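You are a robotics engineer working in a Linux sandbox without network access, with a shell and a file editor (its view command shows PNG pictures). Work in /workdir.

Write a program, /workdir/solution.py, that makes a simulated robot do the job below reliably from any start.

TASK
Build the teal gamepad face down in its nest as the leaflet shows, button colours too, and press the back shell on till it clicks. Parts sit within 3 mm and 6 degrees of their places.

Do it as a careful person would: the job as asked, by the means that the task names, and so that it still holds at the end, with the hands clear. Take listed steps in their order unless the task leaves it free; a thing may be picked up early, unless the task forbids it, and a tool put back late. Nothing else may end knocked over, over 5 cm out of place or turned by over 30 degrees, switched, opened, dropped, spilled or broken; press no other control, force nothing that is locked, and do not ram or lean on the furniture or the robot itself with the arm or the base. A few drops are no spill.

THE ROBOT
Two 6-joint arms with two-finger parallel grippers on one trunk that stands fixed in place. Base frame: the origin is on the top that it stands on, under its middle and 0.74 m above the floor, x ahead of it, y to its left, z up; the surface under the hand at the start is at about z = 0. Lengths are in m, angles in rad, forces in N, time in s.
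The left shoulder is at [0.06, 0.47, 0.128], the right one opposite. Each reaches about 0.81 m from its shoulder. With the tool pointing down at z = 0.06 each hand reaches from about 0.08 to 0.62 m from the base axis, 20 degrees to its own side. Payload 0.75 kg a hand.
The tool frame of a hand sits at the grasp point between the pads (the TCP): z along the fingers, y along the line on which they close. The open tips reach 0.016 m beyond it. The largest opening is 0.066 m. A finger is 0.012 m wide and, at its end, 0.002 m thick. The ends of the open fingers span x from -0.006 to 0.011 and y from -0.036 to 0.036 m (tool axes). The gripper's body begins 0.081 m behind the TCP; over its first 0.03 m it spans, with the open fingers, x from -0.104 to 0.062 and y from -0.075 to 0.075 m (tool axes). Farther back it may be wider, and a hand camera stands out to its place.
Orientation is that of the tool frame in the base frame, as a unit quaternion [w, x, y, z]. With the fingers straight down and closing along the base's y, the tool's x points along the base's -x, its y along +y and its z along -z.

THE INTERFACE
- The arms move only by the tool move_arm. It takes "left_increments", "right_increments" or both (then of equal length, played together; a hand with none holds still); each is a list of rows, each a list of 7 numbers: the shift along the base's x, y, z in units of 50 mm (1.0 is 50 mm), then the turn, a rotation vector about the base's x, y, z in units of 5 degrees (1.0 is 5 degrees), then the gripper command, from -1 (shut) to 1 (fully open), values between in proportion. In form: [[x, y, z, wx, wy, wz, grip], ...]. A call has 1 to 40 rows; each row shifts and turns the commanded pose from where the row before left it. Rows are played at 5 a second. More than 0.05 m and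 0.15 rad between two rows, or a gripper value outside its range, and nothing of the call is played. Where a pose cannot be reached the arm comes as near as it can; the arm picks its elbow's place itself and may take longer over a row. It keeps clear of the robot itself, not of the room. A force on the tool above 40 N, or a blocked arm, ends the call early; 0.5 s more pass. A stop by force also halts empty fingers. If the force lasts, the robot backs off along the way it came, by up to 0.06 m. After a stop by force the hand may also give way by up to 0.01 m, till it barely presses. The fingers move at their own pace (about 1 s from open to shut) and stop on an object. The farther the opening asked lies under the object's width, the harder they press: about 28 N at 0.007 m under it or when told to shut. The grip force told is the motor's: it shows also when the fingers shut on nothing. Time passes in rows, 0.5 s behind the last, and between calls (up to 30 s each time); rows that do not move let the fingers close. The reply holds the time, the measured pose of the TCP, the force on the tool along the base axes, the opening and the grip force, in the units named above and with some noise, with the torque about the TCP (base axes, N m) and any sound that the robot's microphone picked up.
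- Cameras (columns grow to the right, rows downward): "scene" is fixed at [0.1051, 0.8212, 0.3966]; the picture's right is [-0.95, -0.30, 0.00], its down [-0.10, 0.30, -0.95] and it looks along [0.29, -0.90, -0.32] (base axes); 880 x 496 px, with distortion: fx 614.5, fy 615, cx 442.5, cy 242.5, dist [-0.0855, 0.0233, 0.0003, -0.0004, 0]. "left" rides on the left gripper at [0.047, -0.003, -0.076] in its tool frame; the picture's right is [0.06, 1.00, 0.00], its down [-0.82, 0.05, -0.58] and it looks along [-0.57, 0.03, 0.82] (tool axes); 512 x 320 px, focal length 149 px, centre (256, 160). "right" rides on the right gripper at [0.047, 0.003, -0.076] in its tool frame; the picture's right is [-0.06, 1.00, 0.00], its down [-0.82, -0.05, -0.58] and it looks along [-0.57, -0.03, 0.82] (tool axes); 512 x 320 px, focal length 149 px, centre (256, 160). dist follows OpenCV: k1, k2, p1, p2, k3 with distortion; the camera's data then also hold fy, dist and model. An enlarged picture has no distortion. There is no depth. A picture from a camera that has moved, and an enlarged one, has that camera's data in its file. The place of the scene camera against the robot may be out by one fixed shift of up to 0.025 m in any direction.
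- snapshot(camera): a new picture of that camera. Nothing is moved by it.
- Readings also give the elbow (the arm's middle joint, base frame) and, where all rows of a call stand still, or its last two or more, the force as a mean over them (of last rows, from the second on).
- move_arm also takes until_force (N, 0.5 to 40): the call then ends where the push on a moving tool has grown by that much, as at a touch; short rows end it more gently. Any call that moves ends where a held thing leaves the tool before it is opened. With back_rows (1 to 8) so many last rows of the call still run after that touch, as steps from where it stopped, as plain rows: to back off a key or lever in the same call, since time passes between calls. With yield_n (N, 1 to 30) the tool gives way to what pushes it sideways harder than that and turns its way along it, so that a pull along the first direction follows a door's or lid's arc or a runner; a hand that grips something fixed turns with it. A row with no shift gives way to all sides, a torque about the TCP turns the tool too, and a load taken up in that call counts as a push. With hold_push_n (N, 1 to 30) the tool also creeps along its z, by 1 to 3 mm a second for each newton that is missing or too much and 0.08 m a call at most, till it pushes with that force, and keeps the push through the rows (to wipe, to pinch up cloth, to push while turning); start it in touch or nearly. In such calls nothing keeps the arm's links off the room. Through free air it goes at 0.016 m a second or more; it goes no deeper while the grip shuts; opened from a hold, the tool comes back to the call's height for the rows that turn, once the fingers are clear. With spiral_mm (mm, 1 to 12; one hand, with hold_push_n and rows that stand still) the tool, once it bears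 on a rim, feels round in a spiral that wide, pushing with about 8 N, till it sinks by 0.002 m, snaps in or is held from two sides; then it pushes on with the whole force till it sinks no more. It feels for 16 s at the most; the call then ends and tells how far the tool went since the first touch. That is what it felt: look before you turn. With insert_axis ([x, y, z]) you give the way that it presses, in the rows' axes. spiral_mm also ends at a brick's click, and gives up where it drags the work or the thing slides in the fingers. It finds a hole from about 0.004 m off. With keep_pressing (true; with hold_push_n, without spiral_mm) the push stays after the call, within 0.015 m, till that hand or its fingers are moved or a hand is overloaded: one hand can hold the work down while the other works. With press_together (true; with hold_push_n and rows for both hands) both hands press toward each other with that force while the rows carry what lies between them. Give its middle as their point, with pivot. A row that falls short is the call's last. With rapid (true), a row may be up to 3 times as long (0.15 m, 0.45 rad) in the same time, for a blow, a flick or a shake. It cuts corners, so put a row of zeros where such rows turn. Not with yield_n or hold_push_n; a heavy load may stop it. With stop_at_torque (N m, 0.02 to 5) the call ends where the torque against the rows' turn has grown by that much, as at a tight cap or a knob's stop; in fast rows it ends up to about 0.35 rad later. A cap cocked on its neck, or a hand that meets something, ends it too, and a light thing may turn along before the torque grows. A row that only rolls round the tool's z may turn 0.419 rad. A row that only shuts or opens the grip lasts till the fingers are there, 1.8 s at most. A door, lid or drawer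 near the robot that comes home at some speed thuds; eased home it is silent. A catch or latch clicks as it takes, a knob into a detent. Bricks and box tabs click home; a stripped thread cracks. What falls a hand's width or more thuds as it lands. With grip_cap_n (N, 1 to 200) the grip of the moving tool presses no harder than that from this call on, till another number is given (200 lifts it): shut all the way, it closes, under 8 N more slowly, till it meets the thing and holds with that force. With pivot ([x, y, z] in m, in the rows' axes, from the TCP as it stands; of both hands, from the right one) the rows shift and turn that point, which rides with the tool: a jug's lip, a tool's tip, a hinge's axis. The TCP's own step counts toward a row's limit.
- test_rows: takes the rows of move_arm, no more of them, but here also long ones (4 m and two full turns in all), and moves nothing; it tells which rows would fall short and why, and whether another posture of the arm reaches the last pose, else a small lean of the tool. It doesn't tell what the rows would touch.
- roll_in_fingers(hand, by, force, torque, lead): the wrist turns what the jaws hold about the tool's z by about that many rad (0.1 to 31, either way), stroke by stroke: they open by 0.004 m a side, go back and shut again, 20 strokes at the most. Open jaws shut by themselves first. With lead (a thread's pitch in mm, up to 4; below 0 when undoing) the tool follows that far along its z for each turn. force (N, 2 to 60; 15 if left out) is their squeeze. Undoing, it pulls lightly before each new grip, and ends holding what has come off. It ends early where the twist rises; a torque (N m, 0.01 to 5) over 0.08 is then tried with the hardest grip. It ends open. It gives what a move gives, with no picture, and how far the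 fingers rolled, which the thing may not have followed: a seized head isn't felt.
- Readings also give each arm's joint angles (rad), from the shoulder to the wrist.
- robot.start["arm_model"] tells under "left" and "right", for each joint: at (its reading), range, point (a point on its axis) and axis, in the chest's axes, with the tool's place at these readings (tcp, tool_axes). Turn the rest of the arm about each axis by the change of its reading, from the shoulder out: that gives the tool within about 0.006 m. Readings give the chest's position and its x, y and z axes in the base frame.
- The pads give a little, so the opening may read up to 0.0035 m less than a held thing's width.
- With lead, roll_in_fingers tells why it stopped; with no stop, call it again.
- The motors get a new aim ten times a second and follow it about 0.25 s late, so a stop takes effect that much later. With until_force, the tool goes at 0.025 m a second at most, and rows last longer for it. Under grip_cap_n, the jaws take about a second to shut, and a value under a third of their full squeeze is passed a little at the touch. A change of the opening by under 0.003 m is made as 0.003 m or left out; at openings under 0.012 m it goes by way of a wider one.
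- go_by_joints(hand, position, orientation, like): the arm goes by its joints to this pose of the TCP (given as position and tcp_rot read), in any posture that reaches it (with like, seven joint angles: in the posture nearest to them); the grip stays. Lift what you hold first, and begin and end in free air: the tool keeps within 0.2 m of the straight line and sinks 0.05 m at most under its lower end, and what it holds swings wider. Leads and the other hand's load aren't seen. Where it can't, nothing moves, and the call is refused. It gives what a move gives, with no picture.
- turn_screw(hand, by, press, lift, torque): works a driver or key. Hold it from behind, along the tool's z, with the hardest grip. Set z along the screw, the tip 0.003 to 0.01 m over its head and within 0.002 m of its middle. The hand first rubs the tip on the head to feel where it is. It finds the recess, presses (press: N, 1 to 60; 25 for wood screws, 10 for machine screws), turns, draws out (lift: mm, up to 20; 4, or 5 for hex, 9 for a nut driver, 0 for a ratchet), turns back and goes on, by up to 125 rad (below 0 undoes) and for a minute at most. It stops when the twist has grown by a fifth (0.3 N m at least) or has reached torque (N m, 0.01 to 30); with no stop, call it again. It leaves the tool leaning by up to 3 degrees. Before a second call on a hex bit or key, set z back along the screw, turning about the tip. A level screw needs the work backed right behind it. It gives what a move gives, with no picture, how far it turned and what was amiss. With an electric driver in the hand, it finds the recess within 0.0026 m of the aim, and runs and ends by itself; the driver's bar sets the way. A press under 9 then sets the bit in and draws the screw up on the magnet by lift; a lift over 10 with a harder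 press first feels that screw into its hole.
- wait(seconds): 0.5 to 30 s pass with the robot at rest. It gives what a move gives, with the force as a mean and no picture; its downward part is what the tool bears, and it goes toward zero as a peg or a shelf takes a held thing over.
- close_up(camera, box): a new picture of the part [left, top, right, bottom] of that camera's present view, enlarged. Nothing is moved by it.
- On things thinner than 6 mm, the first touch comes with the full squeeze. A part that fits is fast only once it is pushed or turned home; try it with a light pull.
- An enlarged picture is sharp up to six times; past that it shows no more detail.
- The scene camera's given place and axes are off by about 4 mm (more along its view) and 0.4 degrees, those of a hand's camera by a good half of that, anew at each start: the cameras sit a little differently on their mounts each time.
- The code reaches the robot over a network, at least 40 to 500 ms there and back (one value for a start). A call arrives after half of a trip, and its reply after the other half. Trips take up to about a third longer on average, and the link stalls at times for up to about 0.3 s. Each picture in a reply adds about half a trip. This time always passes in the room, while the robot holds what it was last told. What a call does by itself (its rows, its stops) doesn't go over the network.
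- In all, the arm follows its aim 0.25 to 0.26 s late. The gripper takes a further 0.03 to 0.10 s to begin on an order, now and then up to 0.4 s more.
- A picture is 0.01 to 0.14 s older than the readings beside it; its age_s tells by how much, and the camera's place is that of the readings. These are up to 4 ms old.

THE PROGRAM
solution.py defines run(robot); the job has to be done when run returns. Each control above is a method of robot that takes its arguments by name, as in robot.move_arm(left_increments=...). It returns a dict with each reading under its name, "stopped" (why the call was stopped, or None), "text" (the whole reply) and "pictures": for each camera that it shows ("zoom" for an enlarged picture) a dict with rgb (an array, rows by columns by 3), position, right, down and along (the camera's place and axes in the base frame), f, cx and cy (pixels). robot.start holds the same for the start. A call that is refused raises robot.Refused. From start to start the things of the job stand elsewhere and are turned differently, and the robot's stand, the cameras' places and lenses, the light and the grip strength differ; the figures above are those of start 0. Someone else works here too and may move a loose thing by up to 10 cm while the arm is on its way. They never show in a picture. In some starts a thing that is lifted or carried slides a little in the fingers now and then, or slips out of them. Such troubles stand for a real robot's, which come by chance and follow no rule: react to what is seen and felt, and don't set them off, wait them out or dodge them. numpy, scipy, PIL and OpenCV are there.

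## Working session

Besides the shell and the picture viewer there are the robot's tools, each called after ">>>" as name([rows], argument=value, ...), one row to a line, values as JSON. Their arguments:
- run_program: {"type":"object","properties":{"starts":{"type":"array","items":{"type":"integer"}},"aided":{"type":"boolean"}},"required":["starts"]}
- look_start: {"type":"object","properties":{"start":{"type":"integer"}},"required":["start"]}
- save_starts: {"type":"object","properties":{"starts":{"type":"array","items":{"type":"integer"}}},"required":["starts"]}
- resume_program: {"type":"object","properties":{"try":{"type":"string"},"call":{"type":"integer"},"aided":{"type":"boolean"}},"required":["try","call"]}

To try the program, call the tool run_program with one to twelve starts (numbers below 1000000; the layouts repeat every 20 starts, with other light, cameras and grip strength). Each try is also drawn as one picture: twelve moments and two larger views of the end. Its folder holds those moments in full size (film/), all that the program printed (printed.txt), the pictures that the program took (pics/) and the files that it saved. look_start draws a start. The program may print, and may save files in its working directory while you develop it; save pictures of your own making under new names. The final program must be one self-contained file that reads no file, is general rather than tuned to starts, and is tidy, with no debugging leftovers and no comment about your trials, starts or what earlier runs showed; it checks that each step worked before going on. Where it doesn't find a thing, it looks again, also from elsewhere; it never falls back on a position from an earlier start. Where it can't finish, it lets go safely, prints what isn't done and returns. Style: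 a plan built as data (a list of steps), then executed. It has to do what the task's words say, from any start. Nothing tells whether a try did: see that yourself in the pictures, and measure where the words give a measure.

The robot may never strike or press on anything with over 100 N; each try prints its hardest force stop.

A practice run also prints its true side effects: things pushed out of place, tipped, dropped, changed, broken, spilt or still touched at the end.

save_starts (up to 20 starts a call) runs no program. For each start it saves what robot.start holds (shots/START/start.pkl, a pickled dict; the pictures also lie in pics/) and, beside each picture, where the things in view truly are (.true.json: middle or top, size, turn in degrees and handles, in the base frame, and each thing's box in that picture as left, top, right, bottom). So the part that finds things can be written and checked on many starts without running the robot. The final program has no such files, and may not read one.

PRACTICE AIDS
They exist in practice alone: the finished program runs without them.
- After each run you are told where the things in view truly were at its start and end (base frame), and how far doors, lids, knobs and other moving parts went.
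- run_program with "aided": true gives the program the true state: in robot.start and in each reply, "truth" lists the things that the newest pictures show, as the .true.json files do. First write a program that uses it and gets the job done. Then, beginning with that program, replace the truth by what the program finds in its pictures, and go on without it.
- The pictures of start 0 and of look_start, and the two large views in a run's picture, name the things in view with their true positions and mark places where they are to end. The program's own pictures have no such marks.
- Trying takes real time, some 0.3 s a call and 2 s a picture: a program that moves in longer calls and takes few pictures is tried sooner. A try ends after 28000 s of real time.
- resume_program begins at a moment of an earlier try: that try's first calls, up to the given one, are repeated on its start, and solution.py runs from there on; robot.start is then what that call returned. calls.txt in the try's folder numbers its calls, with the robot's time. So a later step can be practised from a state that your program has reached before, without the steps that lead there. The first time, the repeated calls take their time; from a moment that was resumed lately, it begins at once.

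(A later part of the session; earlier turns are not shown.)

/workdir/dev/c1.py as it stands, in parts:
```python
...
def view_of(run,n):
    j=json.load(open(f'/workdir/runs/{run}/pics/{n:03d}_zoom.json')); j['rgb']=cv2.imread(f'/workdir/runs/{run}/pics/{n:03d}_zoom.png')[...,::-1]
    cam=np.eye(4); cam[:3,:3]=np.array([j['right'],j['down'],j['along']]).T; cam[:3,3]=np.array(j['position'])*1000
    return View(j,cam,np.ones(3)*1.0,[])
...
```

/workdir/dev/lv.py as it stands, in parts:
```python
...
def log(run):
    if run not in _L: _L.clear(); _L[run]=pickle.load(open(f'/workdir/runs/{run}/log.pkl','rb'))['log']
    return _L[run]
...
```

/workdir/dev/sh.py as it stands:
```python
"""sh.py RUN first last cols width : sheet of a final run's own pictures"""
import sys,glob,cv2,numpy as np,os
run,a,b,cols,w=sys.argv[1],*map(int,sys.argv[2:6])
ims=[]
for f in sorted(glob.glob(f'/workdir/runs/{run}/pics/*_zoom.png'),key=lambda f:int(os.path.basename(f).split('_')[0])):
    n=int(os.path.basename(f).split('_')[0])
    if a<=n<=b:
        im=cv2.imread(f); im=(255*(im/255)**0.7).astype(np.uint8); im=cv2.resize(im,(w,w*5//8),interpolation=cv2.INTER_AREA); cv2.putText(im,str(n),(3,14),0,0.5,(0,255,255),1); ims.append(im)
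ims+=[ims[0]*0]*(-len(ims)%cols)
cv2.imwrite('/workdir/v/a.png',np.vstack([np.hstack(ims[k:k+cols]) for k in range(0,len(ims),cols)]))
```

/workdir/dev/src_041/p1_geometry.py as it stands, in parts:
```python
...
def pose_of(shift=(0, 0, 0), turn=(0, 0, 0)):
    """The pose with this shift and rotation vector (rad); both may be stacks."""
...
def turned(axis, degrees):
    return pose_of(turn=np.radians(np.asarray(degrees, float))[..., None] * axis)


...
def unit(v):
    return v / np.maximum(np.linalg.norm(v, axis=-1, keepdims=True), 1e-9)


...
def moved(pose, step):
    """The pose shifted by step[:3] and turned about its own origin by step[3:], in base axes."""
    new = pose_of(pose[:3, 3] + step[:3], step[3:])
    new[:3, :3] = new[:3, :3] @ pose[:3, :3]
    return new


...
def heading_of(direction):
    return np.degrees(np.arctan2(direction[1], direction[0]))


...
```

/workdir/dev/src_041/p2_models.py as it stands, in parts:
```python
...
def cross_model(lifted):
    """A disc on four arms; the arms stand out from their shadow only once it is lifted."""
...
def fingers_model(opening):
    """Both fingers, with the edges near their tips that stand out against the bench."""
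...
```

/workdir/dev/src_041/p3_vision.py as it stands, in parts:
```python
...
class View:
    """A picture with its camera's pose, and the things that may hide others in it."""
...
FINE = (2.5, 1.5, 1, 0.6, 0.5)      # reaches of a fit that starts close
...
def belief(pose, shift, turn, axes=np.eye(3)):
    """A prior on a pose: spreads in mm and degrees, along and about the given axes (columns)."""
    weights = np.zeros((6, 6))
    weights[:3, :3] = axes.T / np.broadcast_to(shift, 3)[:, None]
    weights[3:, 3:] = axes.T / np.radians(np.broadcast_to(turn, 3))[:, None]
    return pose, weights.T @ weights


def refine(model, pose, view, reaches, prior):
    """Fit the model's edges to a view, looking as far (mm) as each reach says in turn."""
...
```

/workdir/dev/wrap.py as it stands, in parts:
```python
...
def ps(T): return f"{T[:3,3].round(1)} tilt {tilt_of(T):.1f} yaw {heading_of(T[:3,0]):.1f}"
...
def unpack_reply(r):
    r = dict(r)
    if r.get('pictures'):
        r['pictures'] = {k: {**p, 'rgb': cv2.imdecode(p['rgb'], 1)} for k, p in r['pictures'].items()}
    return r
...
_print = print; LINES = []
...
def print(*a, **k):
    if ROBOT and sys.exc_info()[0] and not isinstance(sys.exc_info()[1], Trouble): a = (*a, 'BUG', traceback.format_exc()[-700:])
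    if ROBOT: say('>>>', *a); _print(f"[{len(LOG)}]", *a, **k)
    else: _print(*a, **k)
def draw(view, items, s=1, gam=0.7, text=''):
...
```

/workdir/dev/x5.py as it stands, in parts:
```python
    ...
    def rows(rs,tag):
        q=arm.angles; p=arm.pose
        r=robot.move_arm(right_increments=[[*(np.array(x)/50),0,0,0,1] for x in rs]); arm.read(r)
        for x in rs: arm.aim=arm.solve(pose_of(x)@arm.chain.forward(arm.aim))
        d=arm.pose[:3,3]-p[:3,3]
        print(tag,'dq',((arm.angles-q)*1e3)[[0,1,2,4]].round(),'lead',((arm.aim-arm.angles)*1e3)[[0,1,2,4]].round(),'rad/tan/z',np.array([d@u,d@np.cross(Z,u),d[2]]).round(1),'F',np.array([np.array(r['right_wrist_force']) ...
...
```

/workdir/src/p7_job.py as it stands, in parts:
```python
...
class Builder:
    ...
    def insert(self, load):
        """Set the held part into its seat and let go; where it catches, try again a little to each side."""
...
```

View /workdir/v/a.png

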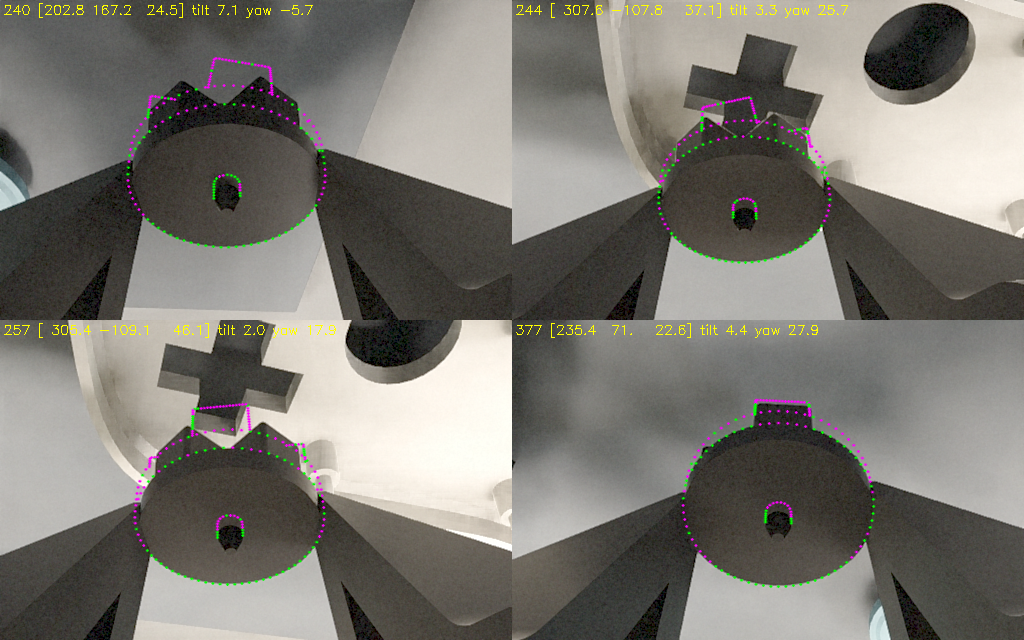

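```bash
cd /workdir; cat > dev/c2.py <<'E'
import sys; sys.path.insert(0,'/workdir/dev')
from c1 import *
M,L=cross_model(False),cross_model(True); ims=[]
for n,px in ((240,(226,185)),(244,(231,208)),(257,(229,207)),(377,(266,193))):
    v=view_of('043_start24894',n); v.rgb*=1.5
    best=None
    for dist in (95,100,105,110,115,120,125):
      for tl in range(-20,21,5):
        ray=v.camera[:3,:3]@unit(np.r_[(np.array(px)-v.centre)/v.f,1]); c=v.camera[:3,3]+ray*dist
        P=moved(pose_of(c),np.r_[0,0,0,v.camera[:3,0]*np.radians(tl)])@pose_of(-13*Z)
        f=refine(M,P,v,FINE[1:],belief(P,5,8))
        if best is None or f.quality>best.quality: best=f
    print(n,' disc',ps(best.pose),best.quality,best.count, 'cam down',v.camera[:3,1].round(2))
    pose=best.pose
    fits=[refine(L,s,v,FINE[2:],belief(s,0.5,(1,1,4))) for s in pose@turned(Z,np.arange(-45,45,5))]
    print(' '.join(f"{heading_of(f.pose[:3,0]):.0f}:{f.quality:.2f}/{f.count}" for f in fits))
    b=max(fits,key=lambda f:f.quality); ims.append(draw(v,[(L,b.pose)],gam=0.6,text=f'{n} {ps(b.pose)}'))
cv2.imwrite('/workdir/v/a.png',np.vstack([np.hstack(ims[:2]),np.hstack(ims[2:])]))
E
python3 dev/c2.py; grep -h -B3 -A3 "  turn " runs/04[02]*/dev.txt | grep -E "measure_load|turn|plan" | cut -c1-150 | head -70
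```

```text
240  disc [202.5 169.9  23. ] tilt 4.5 yaw -0.2 0.8123506917456772 126 cam down [0.03 0.51 0.86]
-43:0.60/214 -36:0.91/216 -36:0.91/216 -36:0.91/216 -26:0.68/214 -19:0.61/207 -15:0.65/206 -11:0.65/207 -6:0.67/208 -2:0.70/206 5:0.63/208 9:0.65/209 18:0.64/206 20:0.68/207 23:0.70/208 29:0.61/208 36:0.59/212 39:0.64/213
244  disc [ 309.3 -107.4   35.8] tilt 9.2 yaw 0.3 0.8487877611424033 126 cam down [0.63 0.11 0.77]
-45:0.61/214 -40:0.62/215 -30:0.90/215 -30:0.89/216 -30:0.89/216 -20:0.66/213 -16:0.67/211 -11:0.65/207 -4:0.63/208 1:0.68/208 5:0.71/205 9:0.67/206 16:0.61/209 20:0.64/207 27:0.69/207 29:0.73/206 37:0.64/208 41:0.63/210
257  disc [ 308.3 -108.4   44.1] tilt 3.5 yaw 0.5 0.8716349889278393 127 cam down [0.54 0.09 0.84]
-44:0.61/214 -35:0.67/215 -30:0.91/216 -29:0.91/216 -29:0.90/216 -23:0.62/214 -14:0.62/210 -9:0.67/208 -5:0.67/208 -1:0.69/209 4:0.66/205 8:0.64/208 15:0.64/210 22:0.67/205 27:0.73/208 28:0.68/208 34:0.62/206 40:0.64/211
377  disc [234.9  70.6  23.1] tilt 4.4 yaw 0.2 0.905505621507895 124 cam down [0.61 0.33 0.72]
-45:0.68/176 -41:0.67/179 -35:0.67/182 -30:0.65/188 -28:0.64/190 -20:0.61/192 -14:0.60/192 -8:0.64/193 -3:0.63/190 -1:0.66/188 5:0.65/181 12:0.66/179 15:0.68/175 21:0.73/173 27:0.82/182 28:0.83/182 35:0.72/175 38:0.71/174
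[228 532s]   measure_load q0.94 n118 [ 0.  -0.2  0.   0.2 -0.1 -0.5] 
[228 532s] plan right final c2.2 w30 o42.0 pick - put az 6 lean -15 q3 1.55
[228 532s]   turn [205.2   1.9  30.2] tilt 0.4 yaw -4.5
[232 540s]   measure_load q0.90 n118 [ 0.  -0.   0.1  0.1  0.1 -0.1] 
[267 557s]   measure_load q0.87 n104 [ 0.1  0.1  0.1  0.   0.1 -0.1] 
[267 557s] plan left final c2.2 w30 o42.0 pick - put az -128 lean -15 q3 1.29
[267 557s]   turn [184.3 187.5  33.4] tilt 0.8 yaw -19.3
[271 564s]   measure_load q0.90 n105 [-0.   0.   0.  -0.1  0.1  0.2] 
[207 453s]   measure_load q0.92 n106 [-1.2 -0.2  0.2  0.2 -0.  -0.4] 
[207 453s] plan right final c3.5 w30 o42.0 pick - put az -148 lean -15 q3 1.20
[207 453s]   turn [228.8 -21.7  33.3] tilt 0.4 yaw -31.7
[211 462s]   measure_load q0.89 n105 [ 0.4  0.   0.1 -0.1 -0.1  0.2] 
[201 425s]   measure_load q0.88 n103 [-0.5 -0.1 -0.6 -0.  -0.4  0. ] 
[201 425s] plan right final c2.8 w30 o42.0 pick - put az 66 lean -15 q3 1.74
[201 425s]   turn [235.6 103.5  27.3] tilt 0.5 yaw 21.2
[205 431s]   measure_load q0.86 n103 [-0.  -0.1  0.2  0.2  0.1 -0.4] 
[239 462s]   measure_load q0.90 n118 [-0.1 -0.1 -0.   0.  -0.2 -0.1] 
[239 462s] plan right RELAY [300.  45.   6.] c3.2 w30 o42.0 pick - put az 101 lean -15 q3 1.17
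[239 462s]   turn [237.7   1.7  26.9] tilt 0.0 yaw -39.3
[242 467s]   measure_load q0.87 n119 [-0.  -0.   0.1 -0.  -0.  -0.1] 
[266 498s]   measure_load q0.83 n118 [ 0.1 -0.1 -0.   0.2 -0.  -0.4] 
[266 498s] plan right final c2.1 w30 o42.0 pick - put az 15 lean -15 q3 1.84
[266 498s]   turn [301.8  41.7  27.2] tilt 0.3 yaw -29.2
[270 504s]   measure_load q0.89 n118 [ 0.1 -0.   0.   0.1  0.  -0.2] 
[223 526s]   measure_load q0.90 n106 [ 0.4 -0.  -0.2 -0.1 -0.1  0.4] 
[223 526s] plan right RELAY [285.  75.   6.] c4.0 w30 o42.0 pick - put az 65 lean -20 q3 1.22
[223 526s]   turn [242.7 133.8  29.3] tilt 0.5 yaw 42.2
[226 533s]   measure_load q0.88 n106 [ 0.1  0.  -0.1 -0.1  0.1  0.3] 
[247 570s]   measure_load q0.92 n110 [ 0.6 -0.1 -0.3  0.4 -0.  -1. ] 
[247 570s] plan right final c2.3 w30 o42.0 pick - put az -0 lean -15 q3 1.63
[247 570s]   turn [286.9  74.3  26.7] tilt 0.5 yaw 15.6
[251 579s]   measure_load q0.90 n110 [ 0.1 -0.  -0.  -0.   0.1 -0. ] 
[193 431s]   measure_load q0.92 n116 [-0.3 -0.  -0.  -0.2  0.   0.8] 
[193 431s] plan right final c5.1 w30 o42.0 pick - put az -154 lean -20 q3 1.12
[193 431s]   turn [227.1 150.4  26.3] tilt 0.8 yaw -23.9
[197 440s]   measure_load q0.91 n116 [ 0.1  0.   0.1 -0.   0.1  0. ] 
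[260 623s]   measure_load q0.81 n106 [ 0.1 -0.  -0.5 -0.  -0.2  0. ] 
[260 623s] plan right RELAY [285.  75.   6.] c3.4 w30 o42.0 pick - put az 64 lean -20 q3 1.22
[260 623s]   turn [230.1 125.4  27.9] tilt 0.5 yaw 12.8
[263 628s]   measure_load q0.90 n105 [ 0.1 -0.  -0.1  0.   0.1 -0.1] 
[287 665s]   measure_load q0.93 n105 [-0.   0.   0.  -0.3  0.1  0.8] 
[287 665s] plan right final c2.2 w30 o42.0 pick - put az 1 lean -15 q3 1.64
[287 665s]   turn [283.9  76.6  27.6] tilt 0.5 yaw -0.1
[291 672s]   measure_load q0.92 n105 [ 0.1  0.   0.1 -0.1  0.1  0.3] 
[243 474s]   measure_load q0.91 n114 [-0.2 -0.  -0.3 -0.2 -0.   0.4] 
[243 474s] plan right RELAY [300.  45.   6.] c3.2 w30 o42.0 pick - put az 68 lean -15 q3 1.24
[243 474s]   turn [238.5   3.4  27.1] tilt 0.3 yaw -38.5
[246 479s]   measure_load q0.72 n113 [ 0.  -0.   0.1  0.1  0.1 -0.2] 
[246 479s]   measure_load q0.72 n113 [ 0.  -0.   0.1  0.1  0.1 -0.2] 
[272 512s]   measure_load q0.91 n115 [ 0.2 -0.1  0.1  0.   0.1 -0. ] 
[272 512s] plan right final c2.1 w30 o42.0 pick - put az 16 lean -15 q3 1.84
[272 512s]   turn [299.7  43.3  26.4] tilt 0.5 yaw -59.8
[276 518s]   measure_load q0.90 n114 [ 0.1 -0.  -0.1 -0.   0.1  0. ] 
[221 529s]   measure_load q0.92 n105 [ 0.1 -0.1 -0.1 -0.1 -0.2  0.4] 
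[221 529s] plan right final c5.1 w30 o42.0 pick - put az -154 lean -20 q3 1.10
[221 529s]   turn [230.1 151.3  27. ] tilt 0.2 yaw -24.0
[225 539s]   measure_load q0.92 n105 [ 0.1  0.   0.  -0.   0.2  0.1] 
[202 467s]   measure_load q0.94 n103 [-0.7  0.1  0.3 -0.2  0.2  0.5] 
[202 467s] plan left RELAY [390. -15.   6.] c3.1 w30 o42.0 pick - put az -56 lean -15 q3 1.11
[202 467s]   turn [186.5  90.8  33.6] tilt 0.3 yaw 11.4
[205 473s]   measure_load q0.89 n104 [-0.1  0.   0.2 -0.  -0.2  0. ] 
[229 511s]   measure_load q0.92 n105 [-0.8  0.  -0.2 -0.3 -0.   0.7] 
[229 511s] plan right final c2.2 w30 o42.0 pick - put az 1 lean -15 q3 1.53
[229 511s]   turn [386.5 -14.7  24.8] tilt 0.9 yaw 45.7
[233 518s]   measure_load q0.86 n106 [ 0.1  0.  -0.  -0.1  0.   0.2] 
[239 548s]   measure_load q0.89 n105 [-0.4 -0.   0.3  0.2 -0.1 -0.6] 
[239 548s] plan left RELAY [240.  90.   6.] c3.4 w30 o42.0 pick - put az -67 lean -15 q3 1.97
[239 548s]   turn [356.6 282.7  27.4] tilt 0.3 yaw -10.5
[242 555s]   measure_load q0.92 n103 [-0.1 -0.   0.2  0.1 -0.1 -0.3] 
[271 602s]   measure_load q0.92 n103 [ 0.2 -0.1  0.1  0.1  0.1 -0.2] 
```

View /workdir/v/a.png

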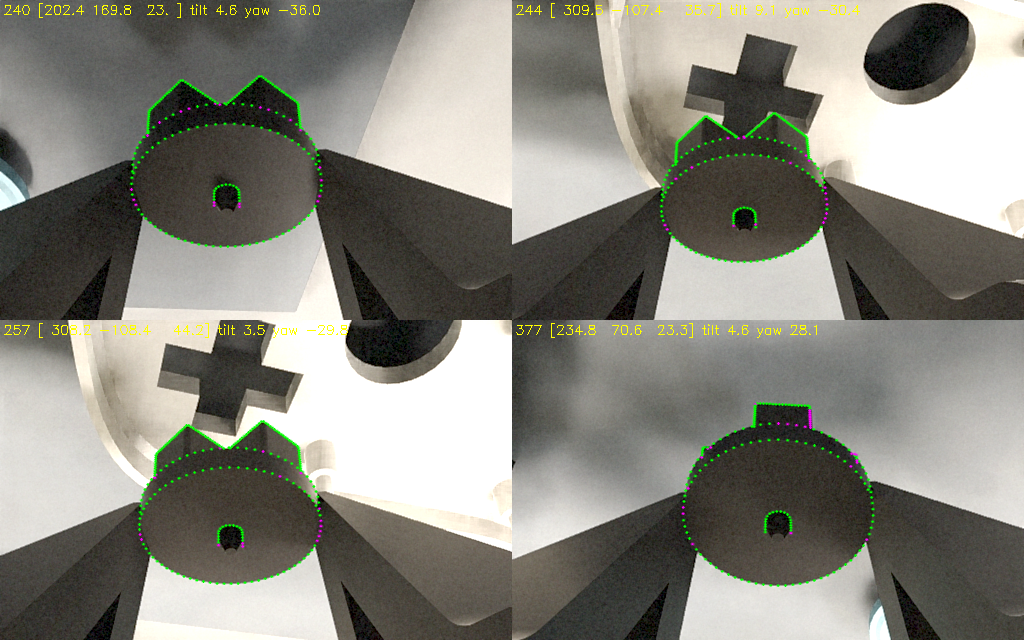

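```bash
cd /workdir; cat > dev/c3.py <<'E'
import sys; sys.path.insert(0,'/workdir/dev')
from c1 import *
M,L=cross_model(False),cross_model(True); ims=[]; P={}
for n,px,ds in ((225,(235,198),range(105,150,5)),(240,(226,185),range(95,130,5))):
    v=view_of('043_start24894',n); v.rgb*=1.5
    best=None
    for dist in ds:
      for tl in range(-15,16,5):
        ray=v.camera[:3,:3]@unit(np.r_[(np.array(px)-v.centre)/v.f,1]); c=v.camera[:3,3]+ray*dist
        Q=moved(pose_of(c),np.r_[0,0,0,v.camera[:3,0]*np.radians(tl)])@pose_of(-13*Z)
        f=refine(M,Q,v,FINE[1:],belief(Q,5,8))
        if best is None or f.quality>best.quality: best=f
    print(n,ps(best.pose),best.pose[:3,2].round(3),round(best.quality,2),'cam',v.camera[:3,3],v.camera[:3,2].round(3)); P[n]=best.pose
E
python3 dev/c3.py; sed -n 196,224p runs/043_start24894/calls.txt | tr '\n' ';'; cat dev/replay.py | head -50; grep -n "def look" -A32 src/p4_arms.py; grep -n "def holds_on" -B48 -A32 src/p5_planning.py
```

```text
225 [199.4 168.9   9.1] tilt 6.5 yaw 0.1 [ 0.08 -0.08  0.99] 0.72 cam [217.8  88.1 115.9] [-0.14  0.87 -0.48]
240 [202.5 169.9  23. ] tilt 4.5 yaw -0.2 [0.08 0.   1.  ] 0.81 cam [218.1  88.  102.9] [-0.14  0.86 -0.5 ]
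196 437.0 s move_arm;197 438.0 s move_arm;198 439.4 s move_arm;199 440.4 s move_arm;200 441.6 s move_arm;201 443.2 s move_arm;202 444.2 s move_arm;203 445.2 s move_arm;204 446.2 s move_arm;205 447.6 s move_arm;206 448.6 s move_arm;207 450.8 s move_arm;208 450.9 s close_up;209 456.9 s move_arm;210 458.7 s move_arm;211 458.8 s close_up;212 459.2 s close_up;213 462.5 s move_arm;214 464.1 s move_arm;215 465.1 s move_arm;216 466.1 s move_arm;217 467.1 s move_arm;218 468.1 s move_arm;219 469.1 s move_arm;220 470.1 s move_arm;221 471.7 s move_arm;222 473.3 s move_arm;223 473.9 s close_up;224 474.3 s close_up;"""replay.py RUN [experiment.py]: run the present sources against a logged try"""
import glob,pickle,sys,os
run_dir=os.path.abspath(sys.argv[1]) if __name__=='__main__' else None
for _f in sorted(glob.glob('/workdir/src/p*.py'))+['/workdir/dev/wrap.py']+([os.path.abspath(a) for a in sys.argv[2:]] if __name__=='__main__' else []): exec(compile(open(_f).read(),_f,'exec'))
class Replay:
    class Refused(Exception): pass
    def __init__(s,d):
        L=pickle.load(open(d+'/log.pkl','rb')); s.start=unpack_reply(L['start']); s.log=L['log']; s.i=0
    def __getattr__(s,name):
        def call(**k):
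            if s.i>=len(s.log) or s.log[s.i][0]!=name: raise SystemExit(f'replay diverges at {s.i+1}: {name}')
            s.i+=1; return unpack_reply(s.log[s.i-1][2])
        return call
if __name__=='__main__':
    SAVE=False; rp='/tmp/rp/'+os.path.basename(run_dir); os.makedirs(rp,exist_ok=True); os.chdir(rp); os.system('rm -rf dbg'); run(Replay(run_dir))
251:    def look(self, points):
252-        """A new view, enlarged around the points."""
253-        whole = self.preview(self.pose)
254-        pixels = np.clip(whole.project(points), 0, whole.size)
255-        low, high = pixels.min(0), pixels.max(0)
256-        half = np.clip(((high - low) / whole.size).max(), 1 / 6, 1) * whole.size / 2
257-        middle = np.clip((low + high) / 2, half, whole.size - half)
258-        box = np.r_[middle - half, middle + half].tolist()
259-        picture = self.robot.close_up(camera=self.side, box=box)["pictures"]["zoom"]
260-        self.told_mounts.append(inv(self.chain.forward(self.angles)) @ camera_pose(picture))
261-        told = np.median(self.told_mounts, 0)
262-        self.angles = self.solve(camera_pose(picture) @ inv(pose_from_axes(told[:3, :3].T, told[:3, 3])))
263-        return self.preview(self.pose, picture)
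264-    width: float
265-    opening: float              # of the fingers, while they come down around the part
266-    cost: float = 0.0
267-
268-
269-@dataclass
270-class Transfer:
271-    """One carry of a part, to its seat or to a stopover on the bench."""
272-    part: Part
273-    hold: Hold = None
274-    target: np.ndarray = None   # where the part is let go
275-    cost: float = np.inf
276-    final: bool = False
277-    held: np.ndarray = None     # the part in the hand's frame, as last measured
278-
279-
280-def clears_bench(hands):
281-    """Whether the gripper's body stays off a flat top; it bulges more on the side away from its camera."""
282-    return (hands[..., 2, 2] < -0.54) & (hands[..., 2, 0] < 0.65)
283-
284-
285-def strain(arm, hands):
286-    """How awkward poses of the hand are for the arm; infinite where it cannot work."""
287-    angles = arm.chain.inverse(hands) - arm.offsets
288-    lean, stretch = 180 - tilt_of(hands), np.maximum(0, 0.95 - angles[..., 2])
289-    cost = (lean / 32) ** 2 + 20 * hands[..., 2, 1] ** 2 + 5 * stretch + abs(angles[..., 5]) / 4
290-    return np.where(arm.chain.allows(angles) & arm.reaches(raised(hands, 30)), cost, np.inf)
291-
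292-
293-def tightness(clearance):
294-    return np.where(clearance < 0, np.inf, 5 / (1 + np.maximum(clearance, 0)) ** 1.3)
295-
296-
297-def grasps_of(grip, pose, step=1):
298-    """The hand's poses in the frame of a part that lies in this pose, and their costs."""
299-    least, best, most = grip.leans
300-    azimuths = grip.azimuths or heading_of(pose[2, :3]) * (tilt_of(pose) > 20) + np.arange(0, 360, 15 * step)
301-    azimuth, lean = combinations(azimuths, np.arange(least, most + 1, 5 * step))
302-    grasps = pose_of(grip.place) @ turned(X, grip.roll) @ hand_pose((0, 0, 0), azimuth, lean)
303-    if grip.depth is None:
304-        corner = 4.6 * grasps[:, :3, 0] * np.sign(grasps[:, 2:3, 0] * grasps[:, 2:3, 2])
305-        slanting = np.clip(4 * abs(grasps[:, 2:3, 0]) - 1.7, 0, 1)      # then that corner alone holds the part
306-        grasps[:, :3, 3] -= corner * (Z + slanting * (X + Y))
307-    else:
308-        grasps = grasps @ pose_of(grip.depth * Z)
309-    return grasps, grip.handicap + np.minimum(((lean - best) / 28) ** 2, 4)
310-
311-
312:def holds_on(part, arm, terrain):
313-    """The ways in which this arm can take the part where it lies."""
314-    holds = []
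315-    for grip in part.grips:
316-        grasps, costs = grasps_of(grip, part.pose)
317-        costs = np.where(clears_bench(part.pose @ grasps), costs + strain(arm, part.pose @ grasps), np.inf)
318-        grasps, costs = grasps[costs < 20], costs[costs < 20]
319-        if len(grasps):
320-            openings = np.minimum(grip.width + np.array([12, 8, 5]), WIDEST)
321-            extra = np.array([tightness(terrain.clearance(part.pose @ grasps, opening)) + 0.5 * k
322-                              for k, opening in enumerate(openings)])
323-            holds += [Hold(arm, grasp, grip.width, openings[k], cost)
324-                      for cost, grasp, k in zip(costs + extra.min(0), grasps, extra.argmin(0)) if cost < np.inf]
325-    return holds
326-
327-
328-def best_transfer(part, holds, targets_for, terrain):
329-    """The cheapest pair of a hold and a target; `targets_for` gives a grasp's targets and their costs."""
330-    best = Transfer(part)
331-    for hold in sorted(holds, key=lambda hold: hold.cost):
332-        targets, costs = targets_for(hold.grasp)
333-        if hold.cost + np.min(costs, initial=np.inf) >= best.cost:
334-            continue
335-        hands = targets @ hold.grasp
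336-        costs = hold.cost + costs + strain(hold.arm, hands)
337-        order = [k for k in np.argsort(costs)[:30] if costs[k] < best.cost]
338-        if order:
339-            costs = costs[order] + tightness(terrain.clearance(hands[order], min(hold.width + 5, WIDEST)))
340-            if costs.min() < best.cost:
341-                best = Transfer(part, hold, targets[order[costs.argmin()]], costs.min())
342-    return best
343-
344-
```

```bash
cd /workdir; grep -n "def preview" -A12 src/p4_arms.py; ls runs/042*/ | head -12; cat dev/lv.py | head -30; nproc; ls runs/*/keep.pkl | wc -l
```

```text
246:    def preview(self, hand, picture=None):
247-        """The view from a pose of the hand; without a picture it tells only what would show where."""
248-        fingers = [(fingers_model(round(self.opening)).solids, hand)]
249-        return View(picture or self.picture, hand @ self.mount, self.balance, fingers)
250-
251-    def look(self, points):
252-        """A new view, enlarged around the points."""
253-        whole = self.preview(self.pose)
254-        pixels = np.clip(whole.project(points), 0, whole.size)
255-        low, high = pixels.min(0), pixels.max(0)
256-        half = np.clip(((high - low) / whole.size).max(), 1 / 6, 1) * whole.size / 2
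257-        middle = np.clip((low + high) / 2, half, whole.size - half)
258-        box = np.r_[middle - half, middle + half].tolist()
runs/042_start10266/:
calls.txt
dbg
dev.txt
film
film.png
keep.pkl
log.pkl
looks.pkl
pics
printed.txt
solution.py
from replay import *
from replay import _print
sys.path.insert(0,'/workdir')
_L={}
def log(run):
    if run not in _L: _L.clear(); _L[run]=pickle.load(open(f'/workdir/runs/{run}/log.pkl','rb'))['log']
    return _L[run]
def pic(run,c): return unpack_reply(log(run)[c-1][2])['pictures']['zoom']
def kept(run,test=lambda k:True):
    for k in pickle.load(open(f'/workdir/runs/{run}/keep.pkl','rb')):
        if test(k): yield k,View(pic(run,k['call']),k['camera'],k['balance'],[(fingers_model(round(k['opening'])).solids,k['hand'])])
def sheet(ims,cols=3,scale=1):
    ims=[cv2.resize(i,None,fx=scale,fy=scale,interpolation=cv2.INTER_AREA) for i in ims]; ims+=[ims[0]*0]*(-len(ims)%cols)
    if os.path.exists('/workdir/v/a.png'): os.remove('/workdir/v/a.png')
    cv2.imwrite('/workdir/v/a.png',np.vstack([np.hstack(ims[k:k+cols]) for k in range(0,len(ims),cols)]))

_K={}
def looks(run):
    if run not in _K: _K[run]={k['call']:k for k in pickle.load(open(f'/workdir/runs/{run}/looks.pkl','rb'))}
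    return _K[run]
_B=[]
def state(run,c):
    """bench and view as they were at call c"""
    k=looks(run)[c]
    if not _B: _B.append(Bench())
    B=_B[0]; B.shell=k['shell']; B.leaflet=k['leaflet']
    for n,(pose,score,seated,seat) in k['parts'].items():
        p=B.parts[n]; p.pose,p.score,p.seated,p.seat=pose,score,seated,seat
    return B,View(pic(run,c),k['camera'],k['balance'],[(fingers_model(round(k['opening'])).solids,k['hand'])])
def builder(run,c):
2
88
```

```bash
cd /workdir/dev; cat > c4.py <<'E'
from lv import *
from lv import _print
data=[]
for d in sorted(glob.glob('/workdir/runs/*/keep.pkl')):
    run=d.split('/')[-2]
    if run<'018' or not os.path.exists(f'/workdir/runs/{run}/log.pkl') or not os.path.exists(f'/workdir/runs/{run}/dev.txt'): continue
    calls={int(l[1:].split()[0]) for l in open(f'/workdir/runs/{run}/dev.txt') if ']   turn ' in l}
    try:
        got={}
        for k in pickle.load(open(d,'rb')):
            if k['who']=='measure_load' and k['name']=='cross': got.setdefault(k['call'],k)
        for c,k in got.items(): data.append((run,c in calls,k,log(run)[c-1][2]))
    except Exception as e: _print(run,e)
pickle.dump(data,open('/tmp/cross.pkl','wb')); _print(len(data),sum(d[1] for d in data))
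E
python3 c4.py
cat > c5.py <<'E'
from lv import *
from lv import _print
import replay; refine=replay._refine
L=cross_model(True); rows=[]
for run,first,k,r in pickle.load(open('/tmp/cross.pkl','rb')):
    v=View(unpack_reply(r)['pictures']['zoom'],k['camera'],k['balance'],[(fingers_model(round(k['opening'])).solids,k['hand'])])
    t=time.time(); pose=k['pose']
    fits=[refine(L,s,v,FINE[2:],belief(s,0.5,(1,1,4))) for s in pose@turned(Z,np.arange(-45,45,5))]
    q=np.array([f.quality for f in fits]); b=fits[q.argmax()]
    a=np.array([heading_of(f.pose[:3,0]@b.pose[:3,:3]) for f in fits]); far=abs((a+45)%90-45)>12
    rows.append((first,run,k['call'],k['q'],q.max(),np.median(q),q[far].max(),heading_of(b.pose[:3,0]@k['prior'][:3,:3]),time.time()-t))
for first in (True,False):
    R=sorted([r for r in rows if r[0]==first],key=lambda r:r[4]-r[5]); _print('first' if first else 'later',len(R))
    for r in R[:14]+R[len(R)//2:len(R)//2+1]: _print(r[1],r[2],'disc %.2f best %.2f median %.2f rival %.2f turn %.1f t %.2f'%r[3:])
R=sorted([r for r in rows if not r[0]],key=lambda r:-abs(r[7])); _print('largest later turn')
for r in R[:14]: _print(r[1],r[2],'disc %.2f best %.2f median %.2f rival %.2f turn %.1f t %.2f'%r[3:])
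E
python3 c5.py
```

```text
250 118
first 118
025_start104 94 disc 0.80 best 0.69 median 0.64 rival 0.68 turn -47.3 t 0.20
040_start1078 247 disc 0.92 best 0.86 median 0.70 rival 0.73 turn 0.4 t 0.19
025_start105 121 disc 0.90 best 0.92 median 0.75 rival 0.77 turn 7.9 t 0.22
040_start1006 228 disc 0.94 best 0.90 median 0.73 rival 0.75 turn -5.6 t 0.21
021_start55 197 disc 0.95 best 0.88 median 0.71 rival 0.76 turn -2.4 t 0.21
025_start102 113 disc 0.88 best 0.89 median 0.70 rival 0.73 turn 8.7 t 0.19
025_start105 105 disc 0.89 best 0.93 median 0.75 rival 0.76 turn 13.8 t 0.19
026_start215 212 disc 0.87 best 0.93 median 0.73 rival 0.78 turn -1.9 t 0.18
025_start105 73 disc 0.84 best 0.94 median 0.74 rival 0.79 turn 28.4 t 0.23
042_start10266 229 disc 0.92 best 0.86 median 0.66 rival 0.70 turn -0.3 t 0.20
025_start105 89 disc 0.91 best 0.94 median 0.73 rival 0.76 turn 23.8 t 0.18
025_start102 130 disc 0.87 best 0.90 median 0.70 rival 0.75 turn 9.2 t 0.19
019_start30 330 disc 0.83 best 0.84 median 0.64 rival 0.68 turn 0.5 t 0.22
021_start42 199 disc 0.84 best 0.94 median 0.73 rival 0.77 turn 37.5 t 0.23
040_start1061 201 disc 0.88 best 0.93 median 0.68 rival 0.70 turn 23.6 t 0.19
later 132
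042_start8844 258 disc 0.89 best 0.75 median 0.72 rival 0.75 turn -0.8 t 0.20
018_start20 270 disc 0.71 best 0.78 median 0.73 rival 0.78 turn 0.5 t 0.19
026_start218 192 disc 0.29 best 0.25 median 0.19 rival 0.24 turn 41.1 t 0.22
019_start22 204 disc 0.76 best 0.71 median 0.63 rival 0.69 turn 0.4 t 0.18
026_start215 216 disc 0.38 best 0.41 median 0.31 rival 0.36 turn -14.7 t 0.19
024_start66 211 disc 0.86 best 0.83 median 0.73 rival 0.78 turn -0.6 t 0.20
034_start313 275 disc 0.86 best 0.83 median 0.71 rival 0.76 turn 0.5 t 0.19
040_start1061 205 disc 0.86 best 0.76 median 0.64 rival 0.70 turn -0.4 t 0.19
018_start33 274 disc 0.58 best 0.69 median 0.57 rival 0.64 turn -0.8 t 0.18
024_start44 252 disc 0.72 best 0.81 median 0.69 rival 0.75 turn -0.4 t 0.19
040_start1033 286 disc 0.91 best 0.82 median 0.69 rival 0.79 turn 0.0 t 0.19
019_start36 251 disc 0.85 best 0.82 median 0.68 rival 0.77 turn 3.0 t 0.21
021_start49 224 disc 0.79 best 0.74 median 0.60 rival 0.63 turn -2.9 t 0.22
024_start19 255 disc 0.91 best 0.87 median 0.72 rival 0.74 turn 1.2 t 0.18
042_start4120 276 disc 0.87 best 0.89 median 0.67 rival 0.71 turn 0.8 t 0.21
largest later turn
026_start218 192 disc 0.29 best 0.25 median 0.19 rival 0.24 turn 41.1 t 0.22
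026_start215 216 disc 0.38 best 0.41 median 0.31 rival 0.36 turn -14.7 t 0.19
021_start55 232 disc 0.94 best 0.88 median 0.66 rival 0.74 turn 7.4 t 0.22
021_start55 211 disc 0.91 best 0.89 median 0.69 rival 0.71 turn 7.4 t 0.20
021_start55 201 disc 0.89 best 0.90 median 0.71 rival 0.72 turn 7.3 t 0.22
021_start55 221 disc 0.91 best 0.87 median 0.68 rival 0.71 turn 7.3 t 0.21
021_start55 255 disc 0.89 best 0.89 median 0.65 rival 0.67 turn 7.2 t 0.21
021_start55 244 disc 0.90 best 0.91 median 0.66 rival 0.69 turn 7.1 t 0.19
021_start55 268 disc 0.82 best 0.85 median 0.61 rival 0.63 turn 7.0 t 0.22
040_start1049 222 disc 0.91 best 0.88 median 0.68 rival 0.74 turn 3.4 t 0.18
021_start5 191 disc 0.70 best 0.89 median 0.65 rival 0.68 turn 3.3 t 0.22
021_start49 247 disc 0.80 best 0.84 median 0.60 rival 0.63 turn -3.3 t 0.19
019_start36 251 disc 0.85 best 0.82 median 0.68 rival 0.77 turn 3.0 t 0.21
021_start49 224 disc 0.79 best 0.74 median 0.60 rival 0.63 turn -2.9 t 0.22
```

```bash
cd /workdir/dev; python3 sh.py 043_start24894 322 367 5 380; cat ../src/p6_bench.py | sed -n 95,250p
```

```text
    def lookalikes(self, part, view):
        """A mask of the pixels where the shell, or a part in it, shows this part's colour."""
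        things = [(self.shell_model.colour, self.shell_model.solids + self.shell_fittings, self.shell)]
        things += [(other.model.colour, *self.body_of(other)) for other in self.parts.values() if other.seated]
        mask, spare = view.ignored, min(25, 2.5 * view.scale_at(apply(self.shell, RIM * Z)))
        for colour, solids, pose in things:
            if colour == part.model.colour:
                mask = mask | widened(view.silhouette(solids, pose), spare)
            elif mask.any():
                mask = mask & widened(view.silhouette(solids, pose, whole=True) == 0, spare)
        return mask

    def spot_leaflet(self, view):
        """The best fit of the leaflet in a view, standing behind the work board and facing it."""
        upright = self.shell @ LEAFLET_LEAN
        spot = apply(upright, self.leaflet_model.spot)

        def guesses_at(pixel):
            place = view.point_at(pixel, spot[2])
            return [(0, [pose_of(place - spot) @ upright])] if apply(inv(self.shell), place)[0] > 150 else []

        return best_of(detect(self.leaflet_model, view, guesses_at, (15, 15, 3), (0.7, 1, 4)))

    def read_colours(self, view):
        """Which colour the leaflet shows at each button hole; None if that can't be made out."""
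        shifts = grid(np.arange(-12, 13), np.arange(-12, 13))
        seen = {}
        for colour in BUTTON_COLOURS:
            likeness = view.likeness(self.parts[f"{colour} button"].model)
            likeness = cv2.GaussianBlur(likeness, (0, 0), 1.5 * view.scale_at(apply(self.leaflet, DIAMOND)))
            for hole, spot in DIAMOND_SPOTS.items():
                pixels = view.project(apply(self.leaflet, DIAMOND + shifts + (*spot, 0)))
                seen[hole, colour] = view.sample(pixels[None], image=likeness)[0]
        ranked = sorted((np.min([seen[pair] for pair in zip(DIAMOND_SPOTS, order)], axis=0).max(), order)
                        for order in permutations(BUTTON_COLOURS))
        (second, _), (best, order) = ranked[-2:]
        return dict(zip(DIAMOND_SPOTS, order)) if best > 0.2 and best > second + 0.5 else None

    def spot(self, part, view):
        """Fits of a part's model in a view, the best first."""
        model = part.model
        stand = [(self.stand, self.leaflet)] if self.leaflet is not None else []
        twins = [self.body_of(other)[1] for other in self.parts.values() if other.seated and other.model is model]

        def grounds(pixel, height):
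            """The heights on which the part might stand, if its coloured middle is that much above them."""
            for top in {self.ground(view.point_at(pixel, height + top)) for top in (BOARD_TOP, PEDESTAL_TOP, FLOOR)}:
                if abs(self.ground(view.point_at(pixel, height + top)) - top) < 7:
                    yield top
            seat = apply(self.shell @ part.seat, model.points[:, 2].min() * Z)
            for top in seat[2] + np.array([0, 0.5, 1]) * part.entry:
                if norm((view.point_at(pixel, height + top) - seat)[:2]) < 8 + model.radius / 2:
                    yield top

        def guesses_at(pixel):
            place = view.point_at(pixel, BOARD_TOP + model.spot[2] - model.points[:, 2].min())
            if place[0] < 50 or abs(apply(inv(self.shell), place)[1]) > 420 or view.blocked(place[None], stand)[0]:
                return
            for (handicap, turns), slope in product(part.rests, self.slopes(place, model.radius)):
                poses = resting(model, slope @ turns, np.zeros(3))
                spots = poses[:, :3, :3] @ model.spot + poses[:, :3, 3]
                height = spots[:, 2].mean()
                for top in [0] if tilt_of(slope) else grounds(pixel, height):
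                    yield handicap, pose_of((view.point_at(pixel, height + top) - spots) * (X + Y) + top * Z) @ poses

        def landings_at(pixel):
            """The part in every turn that isn't edge-on, moved along the line of sight till it lands."""
            poses, heights = every_turn(part.ways, model.print_lines is not None) @ pose_of(-model.spot), RIM
            poses = poses[abs(poses[:, :3, 2] @ unit(view.point_at(pixel, 0) - view.camera[:3, 3])) > 0.45]
            points = model.surface @ poses[:, :3, :3].swapaxes(1, 2) + poses[:, None, :3, 3]
            for _ in range(3):
                placed = points + view.point_at(pixel, heights)[..., None, :]
                heights = heights + np.percentile(terrain.height(placed) - placed[..., 2], 96, axis=1)[:, None]
            return pose_of(view.point_at(pixel, heights)) @ poses

        view = self.part_view(view, part)
        view.ignored = self.lookalikes(part, view)
        terrain = self.terrain(without=part) if part.fallen else None
        fits = detect(model, view, guesses_at, shift=(8, 8, max(3, model.radius / 8)), turn=(8, 8, 12),
                      lean=min(20, 330 / model.radius), landings_at=landings_at if part.fallen else None)
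        return [fit for fit in fits
                if all(norm((apply(fit.pose, model.middle) - apply(twin, model.middle))[:2]) > 7 for twin in twins)]

    def kinds(self):
        """One loose part of each model."""
        return {part.model: part for part in self.parts.values() if not part.seated}.values()

    def surfaced(self, model, pose, view):
        """The pose, drawn toward the camera where it would lie deep in the bench or the work board."""
        points = apply(pose, model.points)
        on_board = (abs(apply(inv(self.shell), points)[:, :2]) < BOARD_HALF - 3).all()
        back = view.camera[:3, 3] - points.mean(0)
        return raised(pose, max(0, BOARD_TOP * on_board - points[:, 2].min() - 2), back / back[2])

    def identify(self, part, view):
        """The part's fit about where it is thought to be; it scores nothing if a rival fits there better."""
        def best_near(candidate, place, reach):
            fits = [fit for fit in self.spot(candidate, view)
                    if norm(apply(fit.pose, candidate.model.middle) - place) < reach]
            return (fits or [Fit(part.pose)])[0]

        model = part.model
        fit = best_near(part, apply(part.pose, model.middle), 15 + model.radius)
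        rivals = [other for other in self.kinds()
                  if other.model is not model and other.model.radius + model.radius < 36]
        if any(best_near(rival, apply(fit.pose, model.middle), 12).score > fit.score + 0.02 for rival in rivals):
            return Fit(part.pose)
        pose = self.surfaced(model, settled(model, fit, self.part_view(view, part)).pose, view)
        pose = spun_like(pose, part.pose) if part.lifted else view.right_way_round(model, pose, part.fallen)
        return replace(fit, pose=pose)

    def misturned(self, part, pose, view):
        """Whether a part that seems to have this pose in its seat is really upside down, or turned away."""
        if part.model.print_lines is not None:
            found = view.right_way_round(part.model, pose, part.fallen)
        else:
            fit = self.identify(part, view)
            found = fit.pose if fit.score > SURE else pose
        return tilt_of(found) > 90 or part.ways == 1 and np.degrees(abs(gap(found, pose)[5])) > 10

    def note(self, part, fit):
        """Take a fit as the place of the part or its twin, unless something was seen better."""
        middle = apply(fit.pose, part.model.middle)

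        def covers(other):
            return norm(apply(other.pose, other.model.middle) - middle) < 0.6 * min(other.model.radius, 30)

        loose = [other for other in self.parts.values() if not other.seated]
        there = [other for other in loose if other.pose is not None and covers(other)]
        twins = [other for other in loose if other.model is part.model]
        owner = min(twins, key=lambda twin: (twin not in there, twin.score))
        if all(fit.score > other.score for other in there + [owner]):
            for other in there:
                other.lose(middle)
            owner.pose, owner.score = fit.pose, fit.score

    def scan(self, view):
        """Note every loose part that the view shows."""
        for part in self.kinds():
            for fit in self.spot(part, view):
                if fit.score > DOUBTFUL:
                    self.note(part, fit)

    def sort_twins(self):
        """Of two like parts, let the one that lies farther left be the one for the left seat."""
        for part, twin in permutations(self.parts.values(), 2):
            if twin.model is part.model and part.pose is not None and twin.pose is not None:
                if (twin.pose[1, 3] - part.pose[1, 3]) * (part.seat[1, 3] - twin.seat[1, 3]) > 0:
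                    (part.pose, part.score), (twin.pose, twin.score) = (twin.pose, twin.score), (part.pose, part.score)
```

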